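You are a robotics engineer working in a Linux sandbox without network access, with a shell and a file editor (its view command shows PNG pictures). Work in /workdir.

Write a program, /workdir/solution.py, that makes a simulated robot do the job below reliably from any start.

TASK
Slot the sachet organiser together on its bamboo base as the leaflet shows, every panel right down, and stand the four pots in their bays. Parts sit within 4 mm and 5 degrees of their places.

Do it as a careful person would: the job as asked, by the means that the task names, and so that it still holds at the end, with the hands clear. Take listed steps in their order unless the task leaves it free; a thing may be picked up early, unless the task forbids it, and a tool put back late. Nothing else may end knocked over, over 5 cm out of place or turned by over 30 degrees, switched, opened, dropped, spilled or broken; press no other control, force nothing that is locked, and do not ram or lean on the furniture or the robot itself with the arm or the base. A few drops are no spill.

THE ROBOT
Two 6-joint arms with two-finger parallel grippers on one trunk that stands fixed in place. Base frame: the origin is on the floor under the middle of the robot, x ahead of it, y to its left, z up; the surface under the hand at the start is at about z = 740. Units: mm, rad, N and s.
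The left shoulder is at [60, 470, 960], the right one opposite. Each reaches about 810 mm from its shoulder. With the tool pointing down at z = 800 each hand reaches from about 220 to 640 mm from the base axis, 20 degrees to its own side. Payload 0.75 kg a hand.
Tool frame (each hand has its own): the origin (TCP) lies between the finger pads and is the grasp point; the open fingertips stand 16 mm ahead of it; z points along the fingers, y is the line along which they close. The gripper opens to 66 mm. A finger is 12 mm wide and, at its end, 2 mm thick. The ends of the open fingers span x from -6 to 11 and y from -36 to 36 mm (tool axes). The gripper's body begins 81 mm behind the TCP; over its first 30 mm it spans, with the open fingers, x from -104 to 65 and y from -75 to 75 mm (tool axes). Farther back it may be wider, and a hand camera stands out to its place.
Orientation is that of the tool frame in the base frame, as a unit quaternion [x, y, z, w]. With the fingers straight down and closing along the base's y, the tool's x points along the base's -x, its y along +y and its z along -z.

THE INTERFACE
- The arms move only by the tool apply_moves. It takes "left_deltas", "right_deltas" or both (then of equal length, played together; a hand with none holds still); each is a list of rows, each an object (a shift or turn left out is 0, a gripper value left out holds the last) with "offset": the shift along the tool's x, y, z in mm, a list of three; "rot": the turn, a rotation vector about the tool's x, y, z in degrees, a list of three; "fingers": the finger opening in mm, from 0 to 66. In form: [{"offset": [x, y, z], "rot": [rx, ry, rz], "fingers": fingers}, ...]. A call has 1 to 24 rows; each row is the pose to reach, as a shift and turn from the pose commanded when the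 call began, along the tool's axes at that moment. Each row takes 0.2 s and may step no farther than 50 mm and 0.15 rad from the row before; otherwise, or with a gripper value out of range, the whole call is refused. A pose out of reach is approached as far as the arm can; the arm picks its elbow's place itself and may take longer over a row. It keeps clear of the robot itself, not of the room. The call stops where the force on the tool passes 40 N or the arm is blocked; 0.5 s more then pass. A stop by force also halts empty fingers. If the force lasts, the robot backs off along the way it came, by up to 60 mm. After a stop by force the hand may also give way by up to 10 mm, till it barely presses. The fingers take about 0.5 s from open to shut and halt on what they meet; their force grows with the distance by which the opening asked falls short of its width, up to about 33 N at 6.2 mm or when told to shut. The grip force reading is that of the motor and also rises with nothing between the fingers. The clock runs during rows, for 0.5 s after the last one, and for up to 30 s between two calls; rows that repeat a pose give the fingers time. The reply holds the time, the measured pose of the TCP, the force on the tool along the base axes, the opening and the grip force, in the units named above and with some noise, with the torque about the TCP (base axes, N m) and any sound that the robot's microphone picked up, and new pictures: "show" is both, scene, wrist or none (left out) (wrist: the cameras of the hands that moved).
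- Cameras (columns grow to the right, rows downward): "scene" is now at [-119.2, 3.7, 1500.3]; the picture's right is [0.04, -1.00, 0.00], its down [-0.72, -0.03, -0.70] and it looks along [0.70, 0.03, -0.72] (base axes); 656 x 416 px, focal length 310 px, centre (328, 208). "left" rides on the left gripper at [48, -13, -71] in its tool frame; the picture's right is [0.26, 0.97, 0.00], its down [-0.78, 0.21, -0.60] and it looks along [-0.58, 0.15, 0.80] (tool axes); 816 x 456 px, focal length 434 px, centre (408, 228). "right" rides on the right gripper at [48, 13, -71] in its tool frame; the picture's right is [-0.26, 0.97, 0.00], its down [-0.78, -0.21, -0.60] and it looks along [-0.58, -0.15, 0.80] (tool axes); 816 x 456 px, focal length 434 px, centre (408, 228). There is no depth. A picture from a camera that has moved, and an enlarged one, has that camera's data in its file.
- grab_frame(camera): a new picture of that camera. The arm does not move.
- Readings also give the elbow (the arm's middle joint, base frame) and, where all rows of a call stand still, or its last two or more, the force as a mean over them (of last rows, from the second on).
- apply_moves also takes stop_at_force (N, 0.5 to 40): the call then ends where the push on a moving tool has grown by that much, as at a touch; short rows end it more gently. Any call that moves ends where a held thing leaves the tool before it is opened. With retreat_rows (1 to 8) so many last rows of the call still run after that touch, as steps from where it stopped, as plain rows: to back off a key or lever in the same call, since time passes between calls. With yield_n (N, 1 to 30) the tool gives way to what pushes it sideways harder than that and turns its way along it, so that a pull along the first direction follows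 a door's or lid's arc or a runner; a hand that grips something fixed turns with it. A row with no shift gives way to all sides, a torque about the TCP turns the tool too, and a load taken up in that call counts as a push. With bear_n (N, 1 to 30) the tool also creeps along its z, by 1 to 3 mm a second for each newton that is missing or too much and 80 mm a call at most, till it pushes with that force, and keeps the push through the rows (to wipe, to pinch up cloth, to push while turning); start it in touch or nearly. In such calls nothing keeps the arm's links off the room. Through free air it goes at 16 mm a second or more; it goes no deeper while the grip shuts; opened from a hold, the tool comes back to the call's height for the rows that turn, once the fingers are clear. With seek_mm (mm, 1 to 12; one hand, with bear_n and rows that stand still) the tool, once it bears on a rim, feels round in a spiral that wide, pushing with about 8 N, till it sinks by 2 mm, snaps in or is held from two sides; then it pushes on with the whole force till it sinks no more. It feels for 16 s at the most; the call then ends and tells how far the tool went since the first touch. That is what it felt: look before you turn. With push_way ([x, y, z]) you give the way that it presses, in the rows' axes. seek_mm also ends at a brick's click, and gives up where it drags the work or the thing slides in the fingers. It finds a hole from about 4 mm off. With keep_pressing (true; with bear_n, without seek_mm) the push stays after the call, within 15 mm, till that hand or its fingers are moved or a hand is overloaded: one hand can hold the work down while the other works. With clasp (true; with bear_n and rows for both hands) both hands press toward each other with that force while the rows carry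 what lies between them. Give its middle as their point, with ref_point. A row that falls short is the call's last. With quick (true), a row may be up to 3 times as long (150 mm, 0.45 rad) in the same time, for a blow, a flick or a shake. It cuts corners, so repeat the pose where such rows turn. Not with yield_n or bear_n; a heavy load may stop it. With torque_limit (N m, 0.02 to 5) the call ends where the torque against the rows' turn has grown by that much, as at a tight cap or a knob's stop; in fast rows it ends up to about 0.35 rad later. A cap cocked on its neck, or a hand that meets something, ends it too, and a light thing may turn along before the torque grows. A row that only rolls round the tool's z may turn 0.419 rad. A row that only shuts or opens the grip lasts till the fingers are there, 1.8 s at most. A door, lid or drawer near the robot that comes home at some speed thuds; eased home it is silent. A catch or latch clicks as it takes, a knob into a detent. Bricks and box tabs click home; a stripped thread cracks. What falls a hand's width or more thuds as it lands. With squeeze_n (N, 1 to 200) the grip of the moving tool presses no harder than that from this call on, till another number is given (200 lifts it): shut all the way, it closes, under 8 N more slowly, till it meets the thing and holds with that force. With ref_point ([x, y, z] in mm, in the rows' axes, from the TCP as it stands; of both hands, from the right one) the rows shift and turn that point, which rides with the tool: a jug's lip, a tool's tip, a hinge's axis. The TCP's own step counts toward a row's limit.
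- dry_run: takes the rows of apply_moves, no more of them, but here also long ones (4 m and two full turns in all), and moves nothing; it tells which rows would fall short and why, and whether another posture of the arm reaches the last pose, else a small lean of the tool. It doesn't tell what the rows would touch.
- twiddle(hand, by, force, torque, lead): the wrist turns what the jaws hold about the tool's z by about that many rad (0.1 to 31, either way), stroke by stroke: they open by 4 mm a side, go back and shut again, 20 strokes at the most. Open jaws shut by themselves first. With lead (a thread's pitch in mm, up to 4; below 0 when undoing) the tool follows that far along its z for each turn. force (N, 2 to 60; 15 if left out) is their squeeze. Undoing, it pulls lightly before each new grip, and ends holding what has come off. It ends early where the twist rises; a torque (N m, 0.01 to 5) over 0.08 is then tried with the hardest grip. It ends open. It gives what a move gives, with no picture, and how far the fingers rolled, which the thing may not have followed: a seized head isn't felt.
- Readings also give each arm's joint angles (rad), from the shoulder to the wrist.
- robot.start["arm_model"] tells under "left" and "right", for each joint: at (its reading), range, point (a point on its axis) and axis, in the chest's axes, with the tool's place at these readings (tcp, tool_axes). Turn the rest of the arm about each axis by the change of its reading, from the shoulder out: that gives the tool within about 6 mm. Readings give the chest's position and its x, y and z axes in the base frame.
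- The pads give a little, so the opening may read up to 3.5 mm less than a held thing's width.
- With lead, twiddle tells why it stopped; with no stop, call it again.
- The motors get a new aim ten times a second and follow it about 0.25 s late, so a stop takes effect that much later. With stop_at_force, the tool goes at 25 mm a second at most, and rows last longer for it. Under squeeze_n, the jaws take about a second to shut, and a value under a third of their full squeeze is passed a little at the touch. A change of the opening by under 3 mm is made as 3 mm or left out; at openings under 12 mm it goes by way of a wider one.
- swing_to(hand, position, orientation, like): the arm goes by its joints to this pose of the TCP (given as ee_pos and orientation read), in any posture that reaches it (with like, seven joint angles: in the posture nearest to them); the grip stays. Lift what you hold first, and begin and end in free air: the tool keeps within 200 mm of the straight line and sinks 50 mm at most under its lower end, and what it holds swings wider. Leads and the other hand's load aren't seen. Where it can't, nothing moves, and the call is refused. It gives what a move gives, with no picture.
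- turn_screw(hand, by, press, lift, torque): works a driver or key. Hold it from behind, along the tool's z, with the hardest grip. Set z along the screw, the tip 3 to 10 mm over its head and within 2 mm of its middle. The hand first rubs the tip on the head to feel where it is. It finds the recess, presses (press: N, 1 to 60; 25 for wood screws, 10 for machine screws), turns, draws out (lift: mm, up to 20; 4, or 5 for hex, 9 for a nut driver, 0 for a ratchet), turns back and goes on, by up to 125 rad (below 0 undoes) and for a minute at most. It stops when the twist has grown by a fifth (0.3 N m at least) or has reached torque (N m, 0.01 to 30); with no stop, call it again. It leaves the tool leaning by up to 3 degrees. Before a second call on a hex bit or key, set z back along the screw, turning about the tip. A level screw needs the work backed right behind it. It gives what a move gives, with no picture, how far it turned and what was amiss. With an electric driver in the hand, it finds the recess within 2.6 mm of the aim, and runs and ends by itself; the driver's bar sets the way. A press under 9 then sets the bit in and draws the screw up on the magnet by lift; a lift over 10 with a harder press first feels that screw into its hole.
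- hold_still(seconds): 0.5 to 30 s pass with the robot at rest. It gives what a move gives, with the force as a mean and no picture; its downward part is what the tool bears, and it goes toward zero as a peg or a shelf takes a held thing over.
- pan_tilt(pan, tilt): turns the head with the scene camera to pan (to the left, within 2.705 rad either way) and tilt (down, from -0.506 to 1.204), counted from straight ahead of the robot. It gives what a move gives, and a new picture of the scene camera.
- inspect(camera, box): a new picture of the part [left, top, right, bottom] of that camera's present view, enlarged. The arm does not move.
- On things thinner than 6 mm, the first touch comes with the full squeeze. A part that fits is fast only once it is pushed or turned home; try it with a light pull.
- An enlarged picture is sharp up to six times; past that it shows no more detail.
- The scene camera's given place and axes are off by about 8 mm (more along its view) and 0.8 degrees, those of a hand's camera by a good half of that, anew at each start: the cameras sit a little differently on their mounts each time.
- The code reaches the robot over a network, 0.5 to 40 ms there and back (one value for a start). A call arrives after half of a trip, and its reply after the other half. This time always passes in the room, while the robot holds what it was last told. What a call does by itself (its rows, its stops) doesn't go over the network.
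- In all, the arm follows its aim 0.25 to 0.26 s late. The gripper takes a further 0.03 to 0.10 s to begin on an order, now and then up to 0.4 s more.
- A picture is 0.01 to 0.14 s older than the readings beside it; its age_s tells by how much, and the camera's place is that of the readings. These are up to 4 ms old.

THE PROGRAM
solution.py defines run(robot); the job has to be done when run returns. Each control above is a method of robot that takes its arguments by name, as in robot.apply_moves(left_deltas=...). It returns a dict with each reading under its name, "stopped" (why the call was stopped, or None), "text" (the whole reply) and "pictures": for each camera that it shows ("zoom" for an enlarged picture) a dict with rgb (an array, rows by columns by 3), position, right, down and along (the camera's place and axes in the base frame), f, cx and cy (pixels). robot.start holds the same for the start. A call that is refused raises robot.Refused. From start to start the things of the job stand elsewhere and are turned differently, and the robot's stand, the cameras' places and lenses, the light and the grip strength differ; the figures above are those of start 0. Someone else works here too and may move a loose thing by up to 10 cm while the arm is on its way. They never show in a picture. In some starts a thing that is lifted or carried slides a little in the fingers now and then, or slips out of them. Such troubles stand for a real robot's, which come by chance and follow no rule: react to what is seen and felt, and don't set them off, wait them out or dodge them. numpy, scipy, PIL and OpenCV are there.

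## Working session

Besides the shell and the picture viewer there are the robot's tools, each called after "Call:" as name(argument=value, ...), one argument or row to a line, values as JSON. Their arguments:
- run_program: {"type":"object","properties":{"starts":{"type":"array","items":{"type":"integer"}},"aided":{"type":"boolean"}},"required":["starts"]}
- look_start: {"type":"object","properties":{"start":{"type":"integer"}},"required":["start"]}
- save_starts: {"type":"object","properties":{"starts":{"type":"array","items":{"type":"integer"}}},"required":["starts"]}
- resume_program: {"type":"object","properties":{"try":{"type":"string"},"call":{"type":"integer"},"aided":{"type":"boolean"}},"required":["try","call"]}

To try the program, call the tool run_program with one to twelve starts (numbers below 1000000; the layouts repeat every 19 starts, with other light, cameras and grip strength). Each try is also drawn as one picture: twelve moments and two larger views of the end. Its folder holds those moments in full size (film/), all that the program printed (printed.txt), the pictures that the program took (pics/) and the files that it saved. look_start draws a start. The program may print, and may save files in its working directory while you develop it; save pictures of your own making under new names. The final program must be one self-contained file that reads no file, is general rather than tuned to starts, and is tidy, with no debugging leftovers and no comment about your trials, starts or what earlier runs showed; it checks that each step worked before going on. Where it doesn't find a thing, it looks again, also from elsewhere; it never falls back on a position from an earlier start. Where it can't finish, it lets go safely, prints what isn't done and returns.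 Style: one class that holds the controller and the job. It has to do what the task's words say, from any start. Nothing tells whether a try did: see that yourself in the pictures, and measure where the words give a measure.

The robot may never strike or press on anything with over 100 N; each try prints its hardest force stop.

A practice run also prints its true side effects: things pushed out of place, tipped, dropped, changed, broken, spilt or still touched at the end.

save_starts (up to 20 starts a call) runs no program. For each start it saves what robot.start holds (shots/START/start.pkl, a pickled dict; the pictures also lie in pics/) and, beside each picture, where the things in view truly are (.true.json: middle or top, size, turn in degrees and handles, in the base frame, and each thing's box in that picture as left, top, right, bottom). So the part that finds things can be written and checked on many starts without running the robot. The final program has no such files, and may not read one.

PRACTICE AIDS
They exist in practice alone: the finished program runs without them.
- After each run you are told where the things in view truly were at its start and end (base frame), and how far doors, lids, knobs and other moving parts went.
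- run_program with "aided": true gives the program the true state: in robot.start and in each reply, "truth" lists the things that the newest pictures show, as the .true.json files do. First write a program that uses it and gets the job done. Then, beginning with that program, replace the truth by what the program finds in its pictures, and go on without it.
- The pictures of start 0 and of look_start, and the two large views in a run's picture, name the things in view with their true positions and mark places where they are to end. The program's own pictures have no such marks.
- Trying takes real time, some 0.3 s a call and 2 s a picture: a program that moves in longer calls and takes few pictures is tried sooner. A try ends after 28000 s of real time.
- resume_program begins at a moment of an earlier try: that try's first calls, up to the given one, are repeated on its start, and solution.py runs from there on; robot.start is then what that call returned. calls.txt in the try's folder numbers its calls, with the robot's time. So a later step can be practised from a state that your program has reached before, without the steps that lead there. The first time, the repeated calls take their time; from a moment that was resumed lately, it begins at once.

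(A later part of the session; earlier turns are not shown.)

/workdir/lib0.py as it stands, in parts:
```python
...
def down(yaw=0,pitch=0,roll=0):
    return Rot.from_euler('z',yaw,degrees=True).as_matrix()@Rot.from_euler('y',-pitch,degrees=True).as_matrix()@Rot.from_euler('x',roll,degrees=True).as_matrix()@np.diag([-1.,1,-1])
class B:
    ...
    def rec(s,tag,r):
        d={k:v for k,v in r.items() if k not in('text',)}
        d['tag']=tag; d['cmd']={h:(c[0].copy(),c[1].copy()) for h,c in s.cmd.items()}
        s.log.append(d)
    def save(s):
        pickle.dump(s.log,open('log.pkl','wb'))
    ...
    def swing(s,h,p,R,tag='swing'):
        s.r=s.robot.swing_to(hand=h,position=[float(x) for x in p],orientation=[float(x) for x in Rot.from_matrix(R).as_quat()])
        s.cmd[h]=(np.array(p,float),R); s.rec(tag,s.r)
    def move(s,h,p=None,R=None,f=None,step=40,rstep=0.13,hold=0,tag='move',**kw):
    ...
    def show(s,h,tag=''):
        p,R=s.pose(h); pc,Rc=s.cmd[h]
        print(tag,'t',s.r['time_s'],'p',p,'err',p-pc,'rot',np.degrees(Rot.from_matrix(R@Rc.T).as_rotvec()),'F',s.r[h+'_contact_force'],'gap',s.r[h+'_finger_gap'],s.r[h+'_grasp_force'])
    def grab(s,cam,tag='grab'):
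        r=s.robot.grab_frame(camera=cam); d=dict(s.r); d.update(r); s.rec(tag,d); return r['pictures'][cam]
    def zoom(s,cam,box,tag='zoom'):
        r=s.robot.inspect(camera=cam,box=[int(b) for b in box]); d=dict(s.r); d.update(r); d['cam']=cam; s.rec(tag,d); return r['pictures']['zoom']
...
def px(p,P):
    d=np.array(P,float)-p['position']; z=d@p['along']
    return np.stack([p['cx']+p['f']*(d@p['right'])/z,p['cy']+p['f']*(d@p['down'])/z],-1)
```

View /workdir/pics/r0.png

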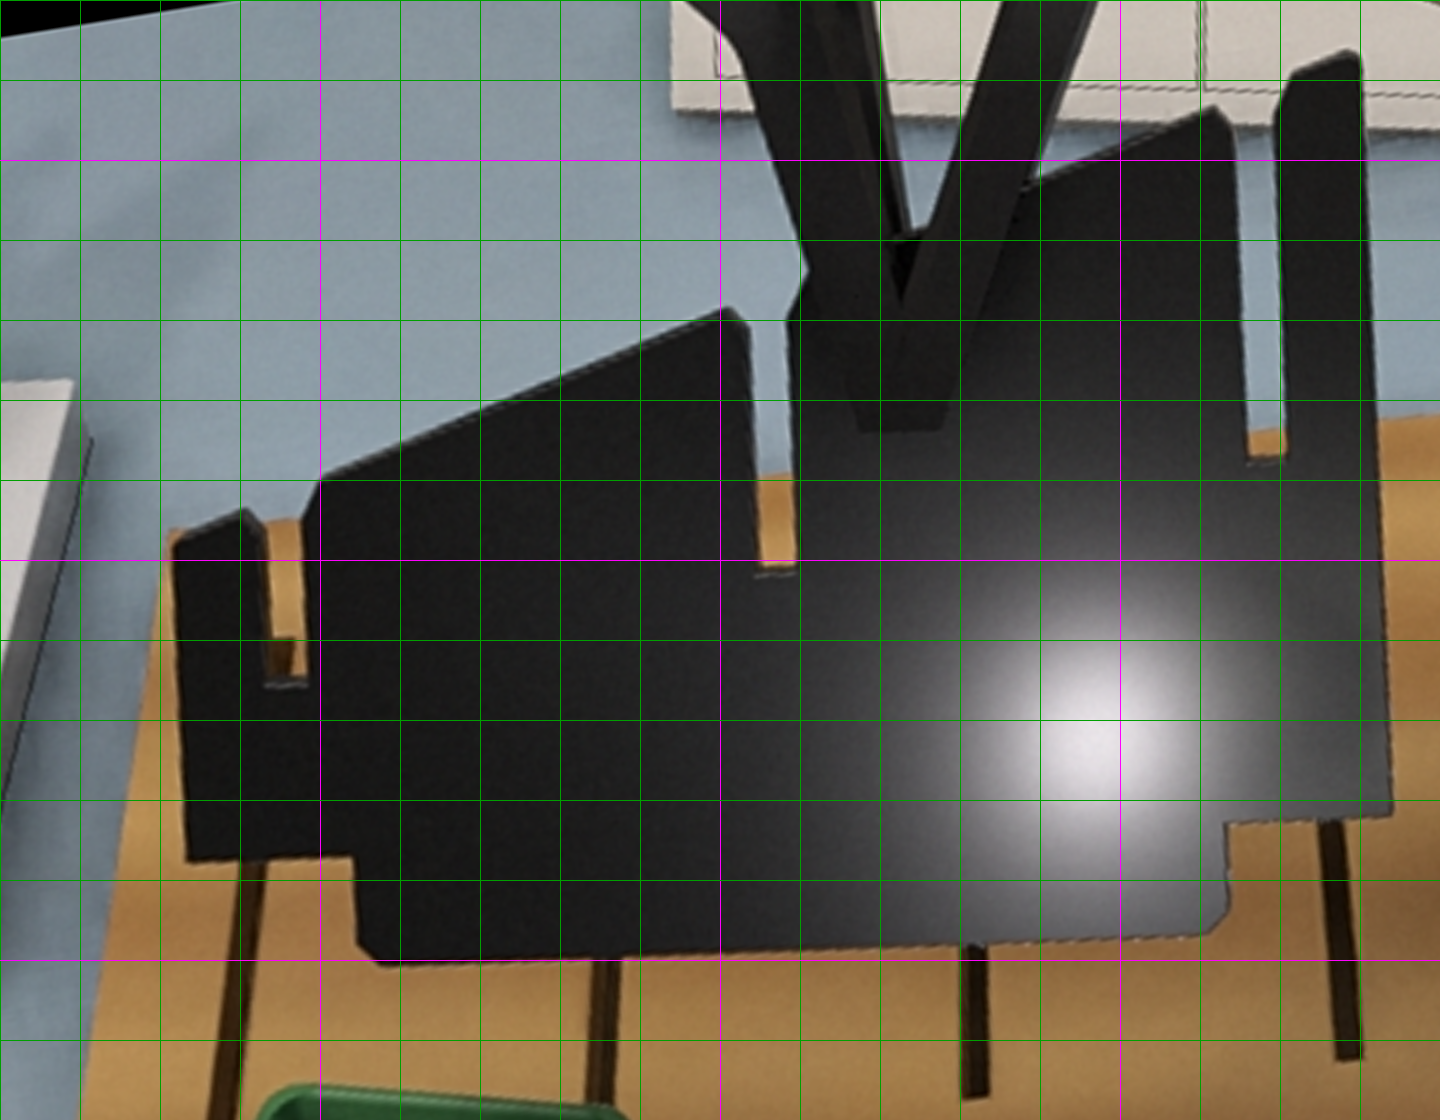

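View /workdir/pics/r1.png

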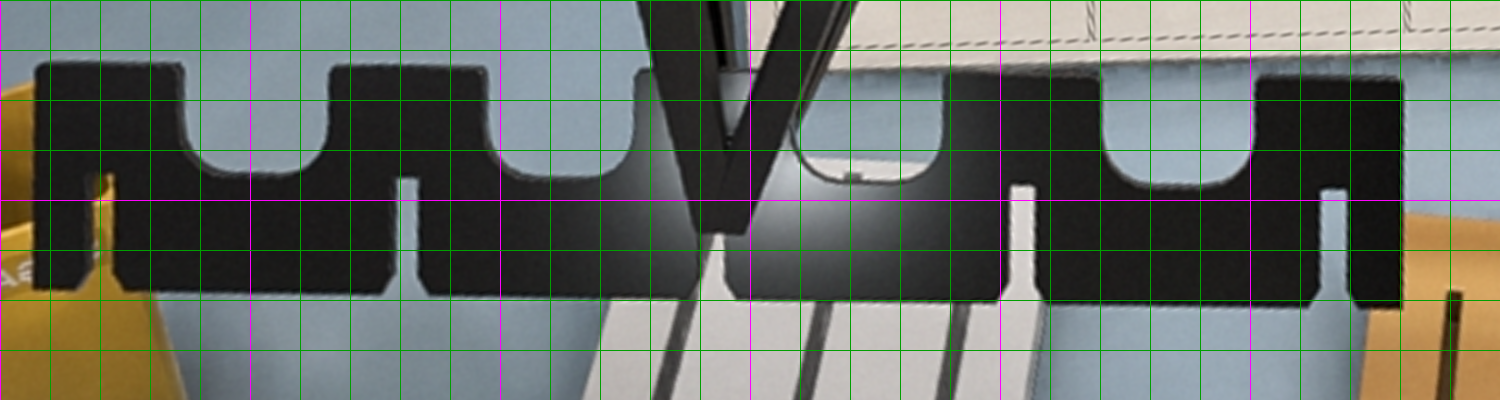

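```bash
cd /workdir; cat > lay.py <<'E'
import json,numpy as np
def layout(s):
    T={}
    for c in ['scene','left','right']:
        ts=json.load(open(f'/workdir/shots/{s}/pics/000_{c}.true.json'))['things']
        for n in set(t['name'] for t in ts):
            if n not in T: T[n]=[t for t in ts if t['name']==n]
    return T
if __name__=='__main__':
  SL=np.array([60,470]);SR=np.array([60,-470])
  for s in range(19):
    T=layout(s); b=T['organiser base'][0]; c=np.array(b['centre'][:2]); a=np.radians(b['yaw']); ex=np.array([np.cos(a),np.sin(a)]); ey=np.array([-ex[1],ex[0]])
    d=lambda p:'%3d/%3d'%(np.linalg.norm(p-SL),np.linalg.norm(p-SR))
    print(s,c,b['yaw'],'slots',' '.join(d(c+ex*k*62) for k in range(-2,3)),'| bays',' '.join(d(c+ex*(k+.5)*62+ey*31) for k in range(-2,2)),'| div',d(np.array(T['organiser divider'][-1]['centre'][:2])),'wall',d(np.array(T['notched organiser wall'][0]['centre'][:2])),'pots',*[d(np.array(T[n][0]['centre'][:2])) for n in T if 'pot' in n and n[0] in 'ry'], T.get('leaflet',[{}])[0].get('centre'))
E
python3 lay.py
cat > solution.py <<'E'
import sys,os,time; sys.path.insert(0,'/workdir')
from lib0 import *
def tr(b,n): print([ (t['name'][:8],t['centre'],t['yaw'],t['tilt']) for t in b.log[-1]['truth'] if n in t['name']])
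def run(robot):
    b=B(robot); t0=time.time()
    b.swing('right',[300,-560,1150],down())
    h='left'
    t=b.T('organiser base')[0]; c=np.array(t['centre']); a=np.radians(t['yaw']); ex=np.array([np.cos(a),np.sin(a),0]); ey=np.array([-ex[1],ex[0],0])
    g=c+ey*110-ex*40
    R=down(t['yaw']+90,15)
    b.move(h,[g[0],g[1],930],R,f=0)
    b.move(h,[g[0],g[1],768],R,step=15); b.show(h)
    for k in range(1,8):
        p=g-ey*20*k
        b.move(h,[p[0],p[1],768],step=10); b.show(h)
    b.move(h,[p[0]+10,p[1],950]); b.grab('scene'); tr(b,'')
    b.save()
E
```

```text
0 [453. 147.] -83.0 slots 427/830 465/780 508/731 555/684 604/640 | bays 470/823 509/775 552/728 598/684 | div 449/922 wall 686/523 pots 926/430 555/498 [727.0, 16.0, 873.0]
1 [477.  36.] -89.0 slots 517/754 558/703 601/655 648/609 697/567 | bays 561/747 601/699 645/653 692/610 | div 447/856 wall 803/524 pots 1040/513 537/550 None
2 [521.  94.] -78.0 slots 504/811 547/768 594/728 644/691 695/657 | bays 548/812 591/772 638/734 687/700 | div 403/902 wall 773/603 pots 917/511 469/636 None
3 [489. 161.] -94.0 slots 475/872 498/817 528/763 563/710 603/658 | bays 515/859 540/805 571/753 607/702 | div 495/1006 wall 712/616 pots 893/572 518/561 None
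4 [492.  23.] -59.0 slots 501/703 561/676 621/655 682/639 742/628 | bays 540/717 599/694 659/676 719/663 | div 399/797 wall 789/447 pots 1031/542 634/420 None
5 [440.  86.] -86.0 slots 453/774 494/723 540/673 588/626 639/581 | bays 497/766 538/717 583/669 632/625 | div 456/896 wall 673/499 pots 963/558 506/542 None
6 [540. 119.] -76.0 slots 505/840 548/798 594/759 643/724 694/692 | bays 549/842 592/803 638/767 686/734 | div 434/906 wall 741/595 pots 978/644 556/563 None
7 [534. 176.] -84.0 slots 491/896 522/848 557/801 597/756 641/714 | bays 533/891 564/845 601/800 641/758 | div 452/966 wall 706/655 pots 912/626 428/709 None
8 [535. 119.] -85.0 slots 516/850 551/802 590/756 633/713 679/672 | bays 559/846 594/800 634/757 677/716 | div 578/979 wall 767/624 pots 987/611 570/555 None
9 [551. 105.] -86.0 slots 539/849 573/801 611/756 653/713 698/673 | bays 581/845 616/799 655/756 697/716 | div 541/956 wall 727/557 pots 938/554 582/570 None
10 [476.  48.] -91.0 slots 513/766 550/714 592/664 637/616 685/571 | bays 556/757 594/707 636/660 681/615 | div 502/900 wall 736/466 pots 978/469 592/489 None
11 [489.   7.] -83.0 slots 535/728 582/683 631/641 682/602 735/567 | bays 579/727 625/685 674/646 725/610 | div 410/752 wall 752/445 pots 1040/573 635/428 [750.0, 68.0, 873.0]
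12 [528.  46.] -78.0 slots 535/775 582/734 631/696 682/662 735/632 | bays 579/778 626/739 674/704 725/673 | div 479/851 wall 755/529 pots 900/463 548/546 None
13 [550. 170.] -84.0 slots 508/900 539/852 574/806 614/762 657/721 | bays 550/895 581/849 618/806 658/764 | div 512/979 wall 704/591 pots 936/585 482/683 None
14 [455. 150.] -90.0 slots 440/842 471/788 508/735 549/683 594/634 | bays 482/830 514/777 551/726 593/677 | div 345/926 wall 656/547 pots 858/555 474/581 [767.0, 173.0, 873.0]
15 [555.  50.] -90.0 slots 576/812 610/764 649/717 690/674 735/633 | bays 619/807 654/761 692/718 734/677 | div 549/887 wall 778/557 pots 1046/586 554/626 None
16 [487. 125.] -99.0 slots 498/845 520/788 548/732 582/677 620/624 | bays 538/829 561/774 591/719 625/666 | div 419/921 wall 711/570 pots 867/434 425/639 [750.0, 173.0, 873.0]
17 [530. 102.] -85.0 slots 520/833 556/785 596/740 640/697 687/657 | bays 563/829 600/784 640/741 684/701 | div 415/891 wall 715/560 pots 935/592 586/554 None
18 [484. 130.] -89.0 slots 473/837 506/785 543/734 585/685 629/638 | bays 516/828 549/778 587/729 628/682 | div 414/911 wall 697/480 pots 954/503 534/527 [761.0, 186.0, 873.0]
```

Call:
run_program(
  starts=[18],
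  aided=true,
)

```text
start 18: the program ran to its end; ended at 16 s after 12 calls; force stops 0; side effects: none; picture: runs/008_start18/film.png
truly, at the start (base frame, mm): organiser base middle [484.0, 130.0, 749.0], turned -89.0 degrees; organiser divider middle [518.0, 490.0, 800.0], turned -114.0 degrees; organiser divider middle [503.0, 455.0, 800.0], turned -114.0 degrees; organiser divider middle [488.0, 420.0, 800.0], turned -114.0 degrees; organiser divider middle [472.0, 386.0, 800.0], turned -114.0 degrees; organiser divider middle [457.0, 351.0, 800.0], turned -114.0 degrees; notched organiser wall middle [406.0, -136.0, 767.0], turned 2.0 degrees; low organiser wall middle [409.0, -216.0, 778.0], turned 2.0 degrees; tall organiser wall middle [407.0, -176.0, 790.0], turned 2.0 degrees; yellow sugar pot middle [549.0, -350.0, 799.0], turned -97.0 degrees; green tea pot middle [345.0, 200.0, 799.0], turned -6.0 degrees; blue coffee pot middle [446.0, -346.0, 799.0], turned 140.0 degrees; red straw pot middle [307.0, -4.0, 799.0], turned -72.0 degrees; wall holder middle [407.0, -176.0, 748.0], turned -88.0 degrees; divider holder middle [488.0, 420.0, 749.0], turned -114.0 degrees; leaflet middle [761.0, 186.0, 873.0], turned -87.0 degrees
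truly, at the end (base frame, mm): organiser base middle [396.0, 107.0, 749.0], turned -67.0 degrees; organiser divider middle [518.0, 490.0, 800.0], turned -114.0 degrees; organiser divider middle [503.0, 455.0, 800.0], turned -114.0 degrees; organiser divider middle [488.0, 420.0, 800.0], turned -114.0 degrees; organiser divider middle [472.0, 386.0, 800.0], turned -114.0 degrees; organiser divider middle [457.0, 351.0, 800.0], turned -114.0 degrees; notched organiser wall middle [406.0, -136.0, 767.0], turned 2.0 degrees; low organiser wall middle [409.0, -216.0, 778.0], turned 2.0 degrees; tall organiser wall middle [407.0, -176.0, 790.0], turned 2.0 degrees; yellow sugar pot middle [549.0, -350.0, 799.0], turned -97.0 degrees; green tea pot middle [255.0, 155.0, 799.0], turned 23.0 degrees; blue coffee pot middle [446.0, -346.0, 799.0], turned 140.0 degrees; red straw pot middle [307.0, -4.0, 799.0], turned -72.0 degrees; leaflet middle [761.0, 186.0, 873.0], turned -87.0 degrees; divider holder middle [488.0, 420.0, 749.0], turned -114.0 degrees; wall holder middle [407.0, -176.0, 748.0], turned -88.0 degrees
 t 6.8 p [596.7 171.3 773.2] err [ 3.41 -0.61  5.2 ] rot [-0.47 -0.18 -0.02] F [1.6, -1.0, 2.7] gap 0.0 25.7
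 t 7.9 p [576.9 176.7 758.5] err [ 3.61  5.14 -9.5 ] rot [0.17 0.52 0.29] F [12.1, -7.1, -3.4] gap 0.0 25.5
 t 8.9 p [562.7 181.3 762.5] err [ 9.41 10.08 -5.5 ] rot [0.2  0.05 0.99] F [13.0, -4.2, -2.1] gap 0.0 26.2
 t 10.0 p [545.3 183.8 763.9] err [12.01 12.93 -4.1 ] rot [ 0.17 -0.06  1.22] F [10.3, -3.9, -2.4] gap 0.0 25.4
 t 11.2 p [526.4 184.1 764.9] err [13.1  13.58 -3.1 ] rot [ 0.38 -0.06  1.36] F [10.1, -0.7, -1.3] gap 0.0 26.0
 t 12.1 p [508.  183.8 765.4] err [14.7  13.63 -2.6 ] rot [ 0.26 -0.29  1.46] F [11.3, -2.1, -2.6] gap 0.0 25.8
 t 13.1 p [489.1 182.5 766. ] err [15.8  12.68 -2.  ] rot [ 0.36 -0.28  1.59] F [10.6, -0.7, -0.9] gap 0.0 25.4
 t 14.2 p [470.6 180.9 768.1] err [17.29 11.43  0.1 ] rot [ 0.13 -0.63  1.56] F [9.7, -1.6, -1.2] gap 0.0 26.0
[('organise', [396.0, 107.0, 749.0], -67.0, 0), ('organise', [518.0, 490.0, 800.0], -114.0, 0), ('organise', [503.0, 455.0, 800.0], -114.0, 0), ('organise', [488.0, 420.0, 800.0], -114.0, 0), ('organise', [472.0, 386.0, 800.0], -114.0, 0), ('organise', [457.0, 351.0, 800.0], -114.0, 0), ('notched ', [406.0, -136.0, 767.0], 2.0, 0), ('low orga', [409.0, -216.0, 778.0], 2.0, 0), ('tall org', [407.0, -176.0, 790.0], 2.0, 0), ('yellow s', [549.0, -350.0, 799.0], -97.0, 0), ('green te', [255.0, 155.0, 799.0], 23.0, 0), ('blue cof', [446.0, -346.0, 799.0], 140.0, 0), ('red stra', [307.0, -4.0, 799.0], -72.0, 0), ('leaflet', [761.0, 186.0, 873.0], -87.0, 0), ('divider ', [488.0, 420.0, 749.0], -114.0, 0), ('wall hol', [407.0, -176.0, 748.0], -88.0, 0)]
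```

```bash
cd /workdir; cat > kin.py <<'E'
import numpy as np
from scipy.spatial.transform import Rotation as Rot
IDX=[0,1,3,4,5,6]
class Kin:
    def __init__(s,m):
        s.at=np.array(m['at'])[IDX]; s.pt=np.array(m['point'])[IDX]+[0,0,960]; s.ax=np.array(m['axis'])[IDX]
        s.ax/=np.linalg.norm(s.ax,axis=1)[:,None]
        s.T0=np.eye(4); s.T0[:3,:3]=Rot.from_matrix(np.array(m['tool_axes']).T).as_matrix(); s.T0[:3,3]=np.array(m['tcp'])+[0,0,960]
    def fk(s,q,jac=False):
        T=np.eye(4); A=[];P=[]
        for i in range(6):
            A.append(T[:3,:3]@s.ax[i]); P.append(T[:3,:3]@s.pt[i]+T[:3,3])
            G=np.eye(4); G[:3,:3]=Rot.from_rotvec(s.ax[i]*(q[i]-s.at[i])).as_matrix(); G[:3,3]=s.pt[i]-G[:3,:3]@s.pt[i]
            T=T@G
        T=T@s.T0
        if jac:
            A=np.array(A);P=np.array(P)
            return T,np.vstack([np.cross(A,T[:3,3]-P).T,A.T])
        return T
    def ik(s,p,R,q):
        q=np.array(q,float)
        for i in range(30):
            T,J=s.fk(q,True); e=np.r_[p-T[:3,3],Rot.from_matrix(R@T[:3,:3].T).as_rotvec()]
            d=np.linalg.solve(J,e); q+=d*min(1,0.3/max(abs(d).max(),1e-9))
            if abs(d).max()<1e-7: break
        return q
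E
cat > an1.py <<'E'
import pickle,sys
from kin import *
np.set_printoptions(precision=1,suppress=True,linewidth=200)
L=pickle.load(open(sys.argv[1]+'/log.pkl','rb')); h=sys.argv[2]
K=Kin(L[0]['arm_model'][h]); qp=None
for d in L:
    if d['tag'] not in('move','swing'): continue
    q=np.array(d[h+'_joint angles'])[IDX]; p=np.array(d[h+'_ee_pos']); R=Rot.from_quat(d[h+'_orientation']).as_matrix()
    qm=K.ik(p,R,q); qc=K.ik(*d['cmd'][h],q)
    if qp is None: qp=qc
    if abs(qc-qp).max()>0 : print(K.fk(q)[:3,3]-p,'dcmd',(qc-qp)*1e3,'e',(qm-qc)*1e3,'eq',(q-qc)*1e3)
    qp=qc
E
python3 an1.py runs/005_start0 left | cut -c1-170
```

```text
[ 0.7 -0.2 -0.2] dcmd [ -69.   456.2 -761.3  226.2  557.9  -12.5] e [  5.    5.5 -13.7   0.3   6.6   0.6] eq [  4.    7.7 -16.9   1.6   6.4  -0.7]
[-0.2  0.1 -0.1] dcmd [ 116.1 -269.7  580.2 -224.9 -583.1   63.3] e [ -2.3  25.4 -24.    6.8  19.9  -7.7] eq [ -2.1  24.4 -22.    6.5  18.5  -6. ]
[ 0.2 -0.4  0.2] dcmd [  -0.    48.9   94.9    0.  -143.8   -0.1] e [ -1.4  -3.9 -13.1  -2.8   8.4  -6.4] eq [ -2.1  -2.5 -16.   -0.6  10.3  -5.9]
[-0.  -0.1  0.3] dcmd [-1.5  2.3 -3.8 -0.   1.5 -1.5] e [-0.4 -2.5 -9.7 -1.4  5.1 -6. ] eq [ -0.6  -2.8 -10.2  -0.6   5.8  -4.4]
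[ 0.1 -0.2  0.2] dcmd [-1.5  2.3 -3.8 -0.   1.5 -1.5] e [ 1.1 -3.  -6.1 -1.4  4.8 -4.4] eq [ 0.9 -3.1 -6.4 -0.6  4.3 -2.9]
[ 0.3  0.1 -0.1] dcmd [-1.5  2.3 -3.8 -0.   1.5 -1.5] e [ 2.4 -4.7 -0.7 -1.4  1.2 -3.1] eq [ 2.4 -3.4 -2.5 -2.6  2.8 -1.4]
[ 0.1  0.2 -0. ] dcmd [-1.5  2.3 -3.8 -0.   1.5 -1.5] e [ 3.9 -4.2  0.2 -1.5  5.4 -1.6] eq [ 3.9 -4.8  1.3 -2.6  4.3  0. ]
[ 0.4 -0.1 -0.4] dcmd [-1.5  2.3 -3.8 -0.   1.5 -1.5] e [ 5.4 -2.3 -1.2 -1.6  7.7 -0. ] eq [ 5.4 -1.1 -1.9 -2.6  6.8  1.5]
[-0.   0.3 -0.4] dcmd [-1.5  2.3 -3.9 -0.   1.5 -1.5] e [ 6.9 -4.1  1.9 -1.6  6.4  1.5] eq [ 6.8 -3.4  2.  -2.5  7.2  3. ]
[-0.1  0.3 -0.4] dcmd [ 1.5 -2.3  3.9  0.  -1.5  1.5] e [ 5.3 -1.6 -2.3 -1.6  8.1  1.8] eq [ 5.4 -1.1 -1.9 -2.6  8.8  1.5]
[-0.   0.  -0.4] dcmd [ 1.5 -2.3  3.8  0.  -1.5  1.5] e [ 3.5  1.2 -7.  -1.6 10.   0.1] eq [ 3.9  1.2 -5.7 -2.6  8.3  0. ]
[ 0.2 -0.1 -0.4] dcmd [ 1.5 -2.3  3.8  0.  -1.5  1.5] e [ 2.   2.2 -8.5 -1.5  7.8 -1.5] eq [ 2.4  3.6 -9.5 -2.6  7.8 -1.4]
[ 0.3 -0.2  0. ] dcmd [ 1.5 -2.3  3.8  0.  -1.5  1.5] e [  0.7   5.  -10.8  -1.5   7.2  -2.8] eq [  0.9   5.9 -12.4  -2.6   7.3  -2.9]
[-0.3  0.2 -0.6] dcmd [ 1.5 -2.3  3.8  0.  -1.5  1.5] e [ -1.1   7.6 -11.6  -1.6   8.1  -4.6] eq [ -0.6   8.2 -10.2  -2.6   7.8  -4.4]
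[ 0.1 -0.1 -0.5] dcmd [ 1.5 -2.3  3.8  0.  -1.5  1.5] e [-2.3  9.4 -9.2 -1.7  6.8 -5.8] eq [-2.1 10.5 -9.  -2.6  5.3 -5.9]
[-0.  -0.2 -0.5] dcmd [ 1.5 -2.3  3.8  0.  -1.5  1.5] e [ -4.3  11.8 -10.9  -1.7   6.2  -7.7] eq [ -3.6  12.7 -10.7  -2.6   4.8  -7.4]
[ 0.1  0.1 -0.5] dcmd [ 1.5 -2.3  3.8  0.  -1.5  1.5] e [-5.1 13.3 -8.3 -1.7  5.  -6.5] eq [-5.1 15.  -9.5 -2.6  6.3 -7.9]
[ 0.2  0.1 -0.5] dcmd [-3.   4.6 -7.5 -0.   3.  -3. ] e [-1.9  8.5 -0.4 -1.7  1.8 -5.3] eq [-2.1 10.5 -2.  -2.6  3.3 -4.9]
[ 0.2  0.1 -0.6] dcmd [-1.5 -2.2  3.7 -0.  -1.4 -1.6] e [-0.4 10.6 -4.3 -1.7  3.6 -3.8] eq [-0.5 12.7 -5.6 -2.6  4.8 -3.4]
[0.3 0.  0.3] dcmd [-1.6 -2.2  3.6 -0.  -1.4 -1.6] e [ 1.2 12.8 -7.9 -1.7  5.  -2.2] eq [ 1.  12.9 -9.3 -2.6  6.2 -1.8]
[0.3 0.  0.3] dcmd [-1.6 -2.2  3.6 -0.  -1.4 -1.6] e [  2.7  15.  -11.5  -1.7   6.4  -0.7] eq [  2.6  15.1 -12.9  -2.6   7.6  -0.2]
[ 0.2 -0.3  0.2] dcmd [-1.6 -2.2  3.6 -0.  -1.4 -1.6] e [ 4.3 16.1 -8.7 -3.3  3.8  1.4] eq [  4.2  17.3 -11.5  -2.6   6.    1.3]
[-0.1 -0.1 -0.3] dcmd [-1.6 -2.2  3.6 -0.  -1.4 -1.6] e [  5.1  18.5 -12.7  -1.8   6.8   1.7] eq [  5.7  19.5 -13.1  -2.6   7.5   2.9]
[0.6 0.5 0.3] dcmd [-1.6 -2.2  3.6 -0.  -1.4 -1.6] e [ 6.8 18.2 -9.6 -1.8  6.9  3.4] eq [ 5.3 17.6 -9.7 -2.6  6.9  3.5]
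[0.3 0.3 0.3] dcmd [ 1.6  2.2 -3.6  0.   1.4  1.6] e [ 5.  15.4 -4.9 -3.3  3.6  2.2] eq [ 3.7 15.5 -6.1 -2.6  5.5  1.9]
[0.3 0.2 0.2] dcmd [ 1.6  2.2 -3.6  0.   1.4  1.6] e [ 3.3 12.8 -1.1 -3.3  2.4  0.5] eq [ 2.2 13.3 -2.5 -2.6  4.   0.3]
[0.2 0.4 0.1] dcmd [ 1.6  2.2 -3.6  0.   1.4  1.6] e [ 1.3 10.7  2.  -1.9  2.8 -2. ] eq [ 0.6 11.1  1.1 -2.6  4.6 -1.2]
[ 0.2 -0.1  0.1] dcmd [ 1.6  2.2 -3.6  0.   1.4  1.6] e [-1.   8.8  1.3 -1.9  5.5 -4.3] eq [-1.   8.9  0.7 -2.6  5.2 -2.8]
[ 0.4 -0.1  0.1] dcmd [ 1.6  2.2 -3.6  0.   1.4  1.6] e [-2.4  5.8  3.3 -1.8  3.6 -5.8] eq [-2.5  6.7  1.4 -2.6  4.8 -4.4]
[ 0.3  0.1 -0.2] dcmd [ 1.5  2.2 -3.7  0.   1.4  1.6] e [-3.8  3.9  5.4 -1.8  3.4 -7.2] eq [-4.1  4.5  5.  -2.6  3.3 -5.9]
[ 0.5  0.3 -0.2] dcmd [ 1.5  2.2 -3.7  0.   1.4  1.5] e [-4.7  1.7  4.  -1.7  4.2 -8.1] eq [-5.6  2.2  3.7 -2.6  3.9 -7.5]
[-0.4 -0.1 -0. ] dcmd [ 1.5  2.2 -3.7  0.   1.5  1.5] e [-6.2  0.5  2.3 -1.7  7.  -7.6] eq [-5.2  0.   3.4 -2.6  6.4 -8. ]
[-0.4 -0.  -0.1] dcmd [-3.1 -4.5  7.4 -0.  -2.9 -3.1] e [-3.   5.1 -5.5 -1.7 10.3 -4.4] eq [-2.1  4.5 -4.  -2.6  9.3 -4.9]
[-0.4  0.1 -0.1] dcmd [ 0.  -1.2 -1.6 -0.   2.8  0. ] e [-2.8  6.5 -4.3 -1.7  7.7 -4.2] eq [-2.1  5.7 -2.4 -2.6  6.5 -4.9]
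[-0.1 -0.1 -0.1] dcmd [ 0.  -1.2 -1.6 -0.   2.8  0. ] e [-2.7  6.1 -0.1 -1.7  3.9 -4.1] eq [-2.1  6.8 -0.8 -2.6  4.8 -4.9]
[-0.3  0.2 -0.2] dcmd [ 0.  -1.2 -1.6 -0.   2.8  0. ] e [-2.6  6.9  1.7 -1.7  1.2 -4. ] eq [-2.1  8.   0.9 -2.6  4.  -4.9]
[-0.2 -0.1 -0.3] dcmd [ 0.  -1.2 -1.6 -0.   2.8  0. ] e [-2.2  8.4  2.5 -3.3  3.2 -3.1] eq [-2.1  9.2  2.5 -2.6  3.2 -4.9]
[ 0.2 -0.4  0. ] dcmd [ 0.  -1.2 -1.6 -0.   2.8  0. ] e [-2.1  9.6  3.5 -3.3  3.9 -2.9] eq [-2.1 10.3  2.1 -2.6  3.4 -4.9]
[ 0.5 -0.1  0.3] dcmd [ 0.  -1.1 -1.7 -0.   2.8  0. ] e [-1.8 10.5  4.8 -1.9  3.  -3.2] eq [-2.1 10.5  3.8 -2.6  2.6 -4.9]
[0.4 0.  0.1] dcmd [-0.   1.1  1.7  0.  -2.8 -0. ] e [-1.8  9.6  2.1 -1.9  6.7 -3.1] eq [-2.1  9.3  2.1 -2.6  5.4 -4.9]
[ 0.2  0.1 -0. ] dcmd [-0.   1.2  1.6  0.  -2.8 -0. ] e [-1.3  8.   0.7 -3.3  8.2 -2.2] eq [-2.1  8.2  0.5 -2.6  8.2 -4.9]
[-0.1  0.  -0. ] dcmd [-0.   1.2  1.6  0.  -2.8 -0. ] e [-1.9  6.9 -1.  -3.3  8.2 -2.8] eq [-2.1  7.  -1.1 -2.6  9.  -4.9]
[ 0.1 -0.1 -0. ] dcmd [-0.   1.2  1.6  0.  -2.8 -0. ] e [-2.4  5.5 -2.3 -1.7  6.6 -3.8] eq [-2.1  5.8 -2.8 -2.6  6.8 -4.9]
[ 0.  -0.1 -0. ] dcmd [-0.   1.2  1.6  0.  -2.8 -0. ] e [-1.9  5.4 -5.7 -3.2  8.7 -4.8] eq [-2.1  4.7 -4.4 -2.6  6.5 -4.9]
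[ 0.3 -0.1  0.1] dcmd [-0.   1.2  1.6  0.  -2.8 -0. ] e [-1.5  3.7 -7.2 -3.1  9.1 -4.4] eq [-2.1  3.5 -7.  -2.6  7.3 -4.9]
[ 0.2  0.1 -0.1] dcmd [-0.   1.2  1.6  0.  -2.8 -0. ] e [-1.5  3.1 -9.4 -3.1  9.1 -4.4] eq [-2.1  2.3 -7.5 -2.6  6.1 -4.9]
[ 0.   0.3 -0.2] dcmd [-0.   1.2  1.6  0.  -2.8 -0. ] e [-1.9  0.7 -9.3 -1.5  7.2 -5.4] eq [-2.1  1.1 -9.1 -2.6  7.9 -4.9]
[ 0.2  0.2 -0.1] dcmd [ 0.  -2.4 -3.1 -0.   5.6  0. ] e [-1.9  3.6 -6.7 -1.5  4.5 -5.4] eq [-2.1  3.5 -6.  -2.6  3.3 -4.9]
```

```bash
cd /workdir; cat > solution.py <<'E'
import sys,os,time; sys.path.insert(0,'/workdir')
from lib0 import *
from kin import *
def run(robot):
    b=B(robot); t0=time.time()
    rng=np.random.default_rng(int(abs(robot.start['left_ee_pos'][0]*10)))
    t=b.T('organiser base')[0]; c=np.array(t['centre'])
    park={'left':[300,560,1150],'right':[300,-560,1150]}
    for h in park: b.swing(h,park[h],down())
    b.r=robot.pan_tilt(pan=0.1,tilt=0.8); b.rec('pt',b.r); sc=b.r['pictures']['scene']
    for n in ('organiser base','divider holder','wall holder','leaflet','red straw pot','green tea pot','blue coffee pot','yellow sugar pot'):
        for tt in b.r['truth']:
            if tt['name']==n:
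                q=px(sc,np.array(tt['centre'])+[0,0,15]); w=1.4 if n in('leaflet','wall holder') else 1.1
                b.zoom('scene',[q[0]-55*w,q[1]-35*w,q[0]+55*w,q[1]+35*w],tag='z '+n)
    for h,s in(('left',1),('right',-1)):
        K=Kin(robot.start['arm_model'][h]); n=0
        while n<22:
            p=np.array([rng.uniform(230,560),s*rng.uniform(-50,520),rng.uniform(930,1080)])
            if h=='left' and n%2: p[:2]=c[:2]+rng.uniform(-120,60,2); p[2]=rng.uniform(900,1000)
            d=c-p; az=np.degrees(np.arctan2(d[1],d[0])); el=np.degrees(np.arctan2(np.hypot(d[0],d[1]),-d[2]))
            R=down(az,np.clip(el-18,-30,45))@Rot.from_euler('z',rng.uniform(-35,35),degrees=True).as_matrix()
            if abs(az)>115: continue
            q0=np.array(b.r[h+'_joint angles'])[IDX]; q=K.ik(p,R,q0)
            T=K.fk(q)
            if np.linalg.norm(T[:3,3]-p)>1 or q[2]<0.5 or q[2]>2.4 or abs(q[3])>1.3 or q[4]<0.4 or q[4]>2.0 or abs(q[5])>2.7: continue
            try:
                pc=b.cmd[h][0]
                b.move(h,[pc[0],pc[1],max(pc[2],1010)]); b.move(h,[p[0],p[1],max(p[2],1010)],R)
                b.move(h,p+rng.normal(0,12,3),R@Rot.from_rotvec(rng.normal(0,.04,3)).as_matrix(),hold=1)
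                b.move(h,p,R,hold=3,step=6,rstep=0.02,tag='slow',show='wrist'); n+=1
            except robot.Refused as e: print(e); n+=1
        pc=b.cmd[h][0]; b.move(h,[pc[0],pc[1],1050]); b.move(h,[270,s*330,1000],down(0,-25))
        for f in (66,44,26,8):
            b.move(h,f=f,hold=2,tag='fing',show='wrist')
        b.move(h,f=26,hold=2); b.zoom(h,[300,90,520,213],tag='zfing')
        b.move(h,park[h],down(),f=66)
    print(time.time()-t0)
    b.save()
E
```

```text
(no output)
```

Call:
run_program(
  starts=[0,1,2,3],
  aided=true,
)

```text
start 0: the program ran to its end; ended at 300 s after 202 calls; force stops 0; side effects: none; picture: runs/009_start0/film.png
truly, at the start (base frame, mm): organiser base middle [453.0, 147.0, 749.0], turned -83.0 degrees; organiser divider middle [483.0, 497.0, 800.0], turned -86.0 degrees; organiser divider middle [485.0, 459.0, 800.0], turned -86.0 degrees; organiser divider middle [487.0, 421.0, 800.0], turned -86.0 degrees; organiser divider middle [490.0, 383.0, 800.0], turned -86.0 degrees; organiser divider middle [492.0, 345.0, 800.0], turned -86.0 degrees; notched organiser wall middle [435.0, -105.0, 767.0], turned 0.0 degrees; low organiser wall middle [435.0, -185.0, 778.0], turned 0.0 degrees; tall organiser wall middle [435.0, -145.0, 790.0], turned 0.0 degrees; yellow sugar pot middle [476.0, -358.0, 799.0], turned 63.0 degrees; green tea pot middle [301.0, 203.0, 799.0], turned -95.0 degrees; blue coffee pot middle [368.0, -274.0, 799.0], turned 91.0 degrees; red straw pot middle [298.0, -32.0, 799.0], turned -17.0 degrees; wall holder middle [435.0, -145.0, 748.0], turned -90.0 degrees; divider holder middle [487.0, 421.0, 749.0], turned -86.0 degrees; leaflet middle [727.0, 16.0,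 873.0], turned -93.0 degrees
truly, at the end (base frame, mm): organiser base middle [453.0, 147.0, 749.0], turned -83.0 degrees; organiser divider middle [483.0, 497.0, 800.0], turned -86.0 degrees; organiser divider middle [485.0, 459.0, 800.0], turned -86.0 degrees; organiser divider middle [487.0, 421.0, 800.0], turned -86.0 degrees; organiser divider middle [490.0, 383.0, 800.0], turned -86.0 degrees; organiser divider middle [492.0, 345.0, 800.0], turned -86.0 degrees; notched organiser wall middle [435.0, -105.0, 767.0], turned 0.0 degrees; low organiser wall middle [435.0, -185.0, 778.0], turned 0.0 degrees; tall organiser wall middle [435.0, -145.0, 790.0], turned 0.0 degrees; yellow sugar pot middle [476.0, -358.0, 799.0], turned 63.0 degrees; green tea pot middle [301.0, 203.0, 799.0], turned -95.0 degrees; blue coffee pot middle [368.0, -274.0, 799.0], turned 91.0 degrees; red straw pot middle [298.0, -32.0, 799.0], turned -17.0 degrees
298.6398391723633

start 1: the program ran to its end; ended at 298 s after 202 calls; force stops 0; side effects: none; picture: runs/009_start1/film.png
truly, at the start (base frame, mm): organiser base middle [477.0, 36.0, 749.0], turned -89.0 degrees; organiser divider middle [552.0, 411.0, 800.0], turned -124.0 degrees; organiser divider middle [531.0, 379.0, 800.0], turned -124.0 degrees; organiser divider middle [510.0, 347.0, 800.0], turned -124.0 degrees; organiser divider middle [489.0, 316.0, 800.0], turned -124.0 degrees; organiser divider middle [467.0, 284.0, 800.0], turned -124.0 degrees; notched organiser wall middle [508.0, -197.0, 767.0], turned -19.0 degrees; low organiser wall middle [483.0, -273.0, 778.0], turned -19.0 degrees; tall organiser wall middle [495.0, -235.0, 790.0], turned -19.0 degrees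; yellow sugar pot middle [572.0, -436.0, 799.0], turned 94.0 degrees; green tea pot middle [335.0, 173.0, 799.0], turned 0.0 degrees; blue coffee pot middle [468.0, -470.0, 799.0], turned 48.0 degrees; red straw pot middle [334.0, 8.0, 799.0], turned 128.0 degrees; wall holder middle [495.0, -235.0, 748.0], turned -109.0 degrees; divider holder middle [510.0, 347.0, 749.0], turned -124.0 degrees
truly, at the end (base frame, mm): organiser base middle [477.0, 36.0, 749.0], turned -89.0 degrees; organiser divider middle [552.0, 411.0, 800.0], turned -124.0 degrees; organiser divider middle [531.0, 379.0, 800.0], turned -124.0 degrees; organiser divider middle [510.0, 347.0, 800.0], turned -124.0 degrees; organiser divider middle [489.0, 316.0, 800.0], turned -124.0 degrees; organiser divider middle [467.0, 284.0, 800.0], turned -124.0 degrees; notched organiser wall middle [508.0, -197.0, 767.0], turned -19.0 degrees; low organiser wall middle [483.0, -273.0, 778.0], turned -19.0 degrees; tall organiser wall middle [495.0, -235.0, 790.0], turned -19.0 degrees; yellow sugar pot middle [572.0, -436.0, 799.0], turned 94.0 degrees; green tea pot middle [335.0, 173.0, 799.0], turned 0.0 degrees; blue coffee pot middle [468.0, -470.0, 799.0], turned 48.0 degrees; red straw pot middle [334.0, 8.0, 799.0], turned 128.0 degrees
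281.14687037467957

start 2: the program ran to its end; ended at 301 s after 203 calls; force stops 0; side effects: none; picture: runs/009_start2/film.png
truly, at the start (base frame, mm): organiser base middle [521.0, 94.0, 749.0], turned -78.0 degrees; organiser divider middle [409.0, 495.0, 800.0], turned -77.0 degrees; organiser divider middle [418.0, 458.0, 800.0], turned -77.0 degrees; organiser divider middle [427.0, 421.0, 800.0], turned -77.0 degrees; organiser divider middle [435.0, 384.0, 800.0], turned -77.0 degrees; organiser divider middle [444.0, 347.0, 800.0], turned -77.0 degrees; notched organiser wall middle [555.0, -124.0, 767.0], turned 2.0 degrees; low organiser wall middle [558.0, -204.0, 778.0], turned 2.0 degrees; tall organiser wall middle [557.0, -164.0, 790.0], turned 2.0 degrees; yellow sugar pot middle [545.0, -309.0, 799.0], turned 74.0 degrees; green tea pot middle [333.0, 192.0, 799.0], turned -99.0 degrees; blue coffee pot middle [410.0, -377.0, 799.0], turned -151.0 degrees; red straw pot middle [347.0, 98.0, 799.0], turned -63.0 degrees; divider holder middle [427.0, 421.0, 749.0], turned -77.0 degrees; wall holder middle [557.0, -164.0, 748.0], turned -88.0 degrees
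truly, at the end (base frame, mm): organiser base middle [521.0, 94.0, 749.0], turned -78.0 degrees; organiser divider middle [409.0, 495.0, 800.0], turned -77.0 degrees; organiser divider middle [418.0, 458.0, 800.0], turned -77.0 degrees; organiser divider middle [427.0, 421.0, 800.0], turned -77.0 degrees; organiser divider middle [435.0, 384.0, 800.0], turned -77.0 degrees; organiser divider middle [444.0, 347.0, 800.0], turned -77.0 degrees; notched organiser wall middle [555.0, -124.0, 767.0], turned 2.0 degrees; low organiser wall middle [558.0, -204.0, 778.0], turned 2.0 degrees; tall organiser wall middle [557.0, -164.0, 790.0], turned 2.0 degrees; yellow sugar pot middle [545.0, -309.0, 799.0], turned 74.0 degrees; green tea pot middle [333.0, 192.0, 799.0], turned -99.0 degrees; blue coffee pot middle [410.0, -377.0, 799.0], turned -151.0 degrees; red straw pot middle [347.0, 98.0, 799.0], turned -63.0 degrees; divider holder middle [427.0, 421.0, 749.0], turned -77.0 degrees
287.3382248878479

start 3: the program ran to its end; ended at 307 s after 202 calls; force stops 0; side effects: none; picture: runs/009_start3/film.png
truly, at the start (base frame, mm): organiser base middle [489.0, 161.0, 749.0], turned -94.0 degrees; organiser divider middle [529.0, 558.0, 800.0], turned -81.0 degrees; organiser divider middle [535.0, 521.0, 800.0], turned -81.0 degrees; organiser divider middle [541.0, 483.0, 800.0], turned -81.0 degrees; organiser divider middle [546.0, 445.0, 800.0], turned -81.0 degrees; organiser divider middle [552.0, 408.0, 800.0], turned -81.0 degrees; notched organiser wall middle [527.0, -68.0, 767.0], turned 6.0 degrees; low organiser wall middle [536.0, -148.0, 778.0], turned 6.0 degrees; tall organiser wall middle [532.0, -108.0,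 790.0], turned 6.0 degrees; yellow sugar pot middle [589.0, -250.0, 799.0], turned 24.0 degrees; green tea pot middle [330.0, 157.0, 799.0], turned -162.0 degrees; blue coffee pot middle [456.0, -288.0, 799.0], turned -127.0 degrees; red straw pot middle [326.0, 25.0, 799.0], turned 55.0 degrees; divider holder middle [541.0, 483.0, 749.0], turned -81.0 degrees
truly, at the end (base frame, mm): organiser base middle [489.0, 161.0, 749.0], turned -94.0 degrees; organiser divider middle [529.0, 558.0, 800.0], turned -81.0 degrees; organiser divider middle [535.0, 521.0, 800.0], turned -81.0 degrees; organiser divider middle [541.0, 483.0, 800.0], turned -81.0 degrees; organiser divider middle [546.0, 445.0, 800.0], turned -81.0 degrees; organiser divider middle [552.0, 408.0, 800.0], turned -81.0 degrees; notched organiser wall middle [527.0, -68.0, 767.0], turned 6.0 degrees; low organiser wall middle [536.0, -148.0, 778.0], turned 6.0 degrees; tall organiser wall middle [532.0, -108.0, 790.0], turned 6.0 degrees; yellow sugar pot middle [589.0, -250.0, 799.0], turned 24.0 degrees; green tea pot middle [330.0, 157.0, 799.0], turned -162.0 degrees; blue coffee pot middle [456.0, -288.0, 799.0], turned -127.0 degrees; red straw pot middle [326.0, 25.0, 799.0], turned 55.0 degrees; divider holder middle [541.0, 483.0, 749.0], turned -81.0 degrees
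296.2132031917572
```

```bash
cd /workdir; ls runs; du -sh runs/*; df -h /workdir
```

```text
002_start1
003_start0
004_start0
005_start0
006_start0
007_start0
008_start18
009_start0
009_start1
009_start2
009_start3
1.3M	runs/002_start1
5.1M	runs/003_start0
7.6M	runs/004_start0
14M	runs/005_start0
21M	runs/006_start0
39M	runs/007_start0
8.8M	runs/008_start18
100M	runs/009_start0
98M	runs/009_start1
98M	runs/009_start2
100M	runs/009_start3
Filesystem      Size  Used Avail Use% Mounted on
/dev/vda        252G  1.9G   80G   3% /
```

```bash
cd /workdir; cat > dump.py <<'E'
import pickle,sys,numpy as np
from PIL import Image
def pics(run,pred):
    L=pickle.load(open(run+'/log.pkl','rb'))
    return [p['rgb'] for d in L if pred(d['tag']) for p in d.get('pictures',{}).values()]
def mont(ims,out,cols=2,scale=1.0):
    ims=[Image.fromarray(np.ascontiguousarray(i).astype(np.uint8)) for i in ims]
    w=int(max(i.width for i in ims)*scale); h=int(max(i.height for i in ims)*scale)
    W=Image.new('RGB',(w*cols,h*((len(ims)+cols-1)//cols)))
    for k,im in enumerate(ims): W.paste(im.resize((int(im.width*scale),int(im.height*scale)),Image.LANCZOS),((k%cols)*w,(k//cols)*h))
    W.save(out)
E
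python3 -c "
from dump import *
g=lambda im:(255*(im/255.)**0.55)
a=pics('runs/009_start0',lambda t:'fing' in t); b=pics('runs/009_start1',lambda t:'fing' in t)
mont([g(x) for x in [a[0],a[5],a[2],b[2],a[4],a[9]]],'pics/m1.png',2,0.9)
mont(pics('runs/009_start1',lambda t:t[:2]=='z ' or t=='pt'),'pics/m2.png',3,0.75)
"
```

```text
(no output)
```

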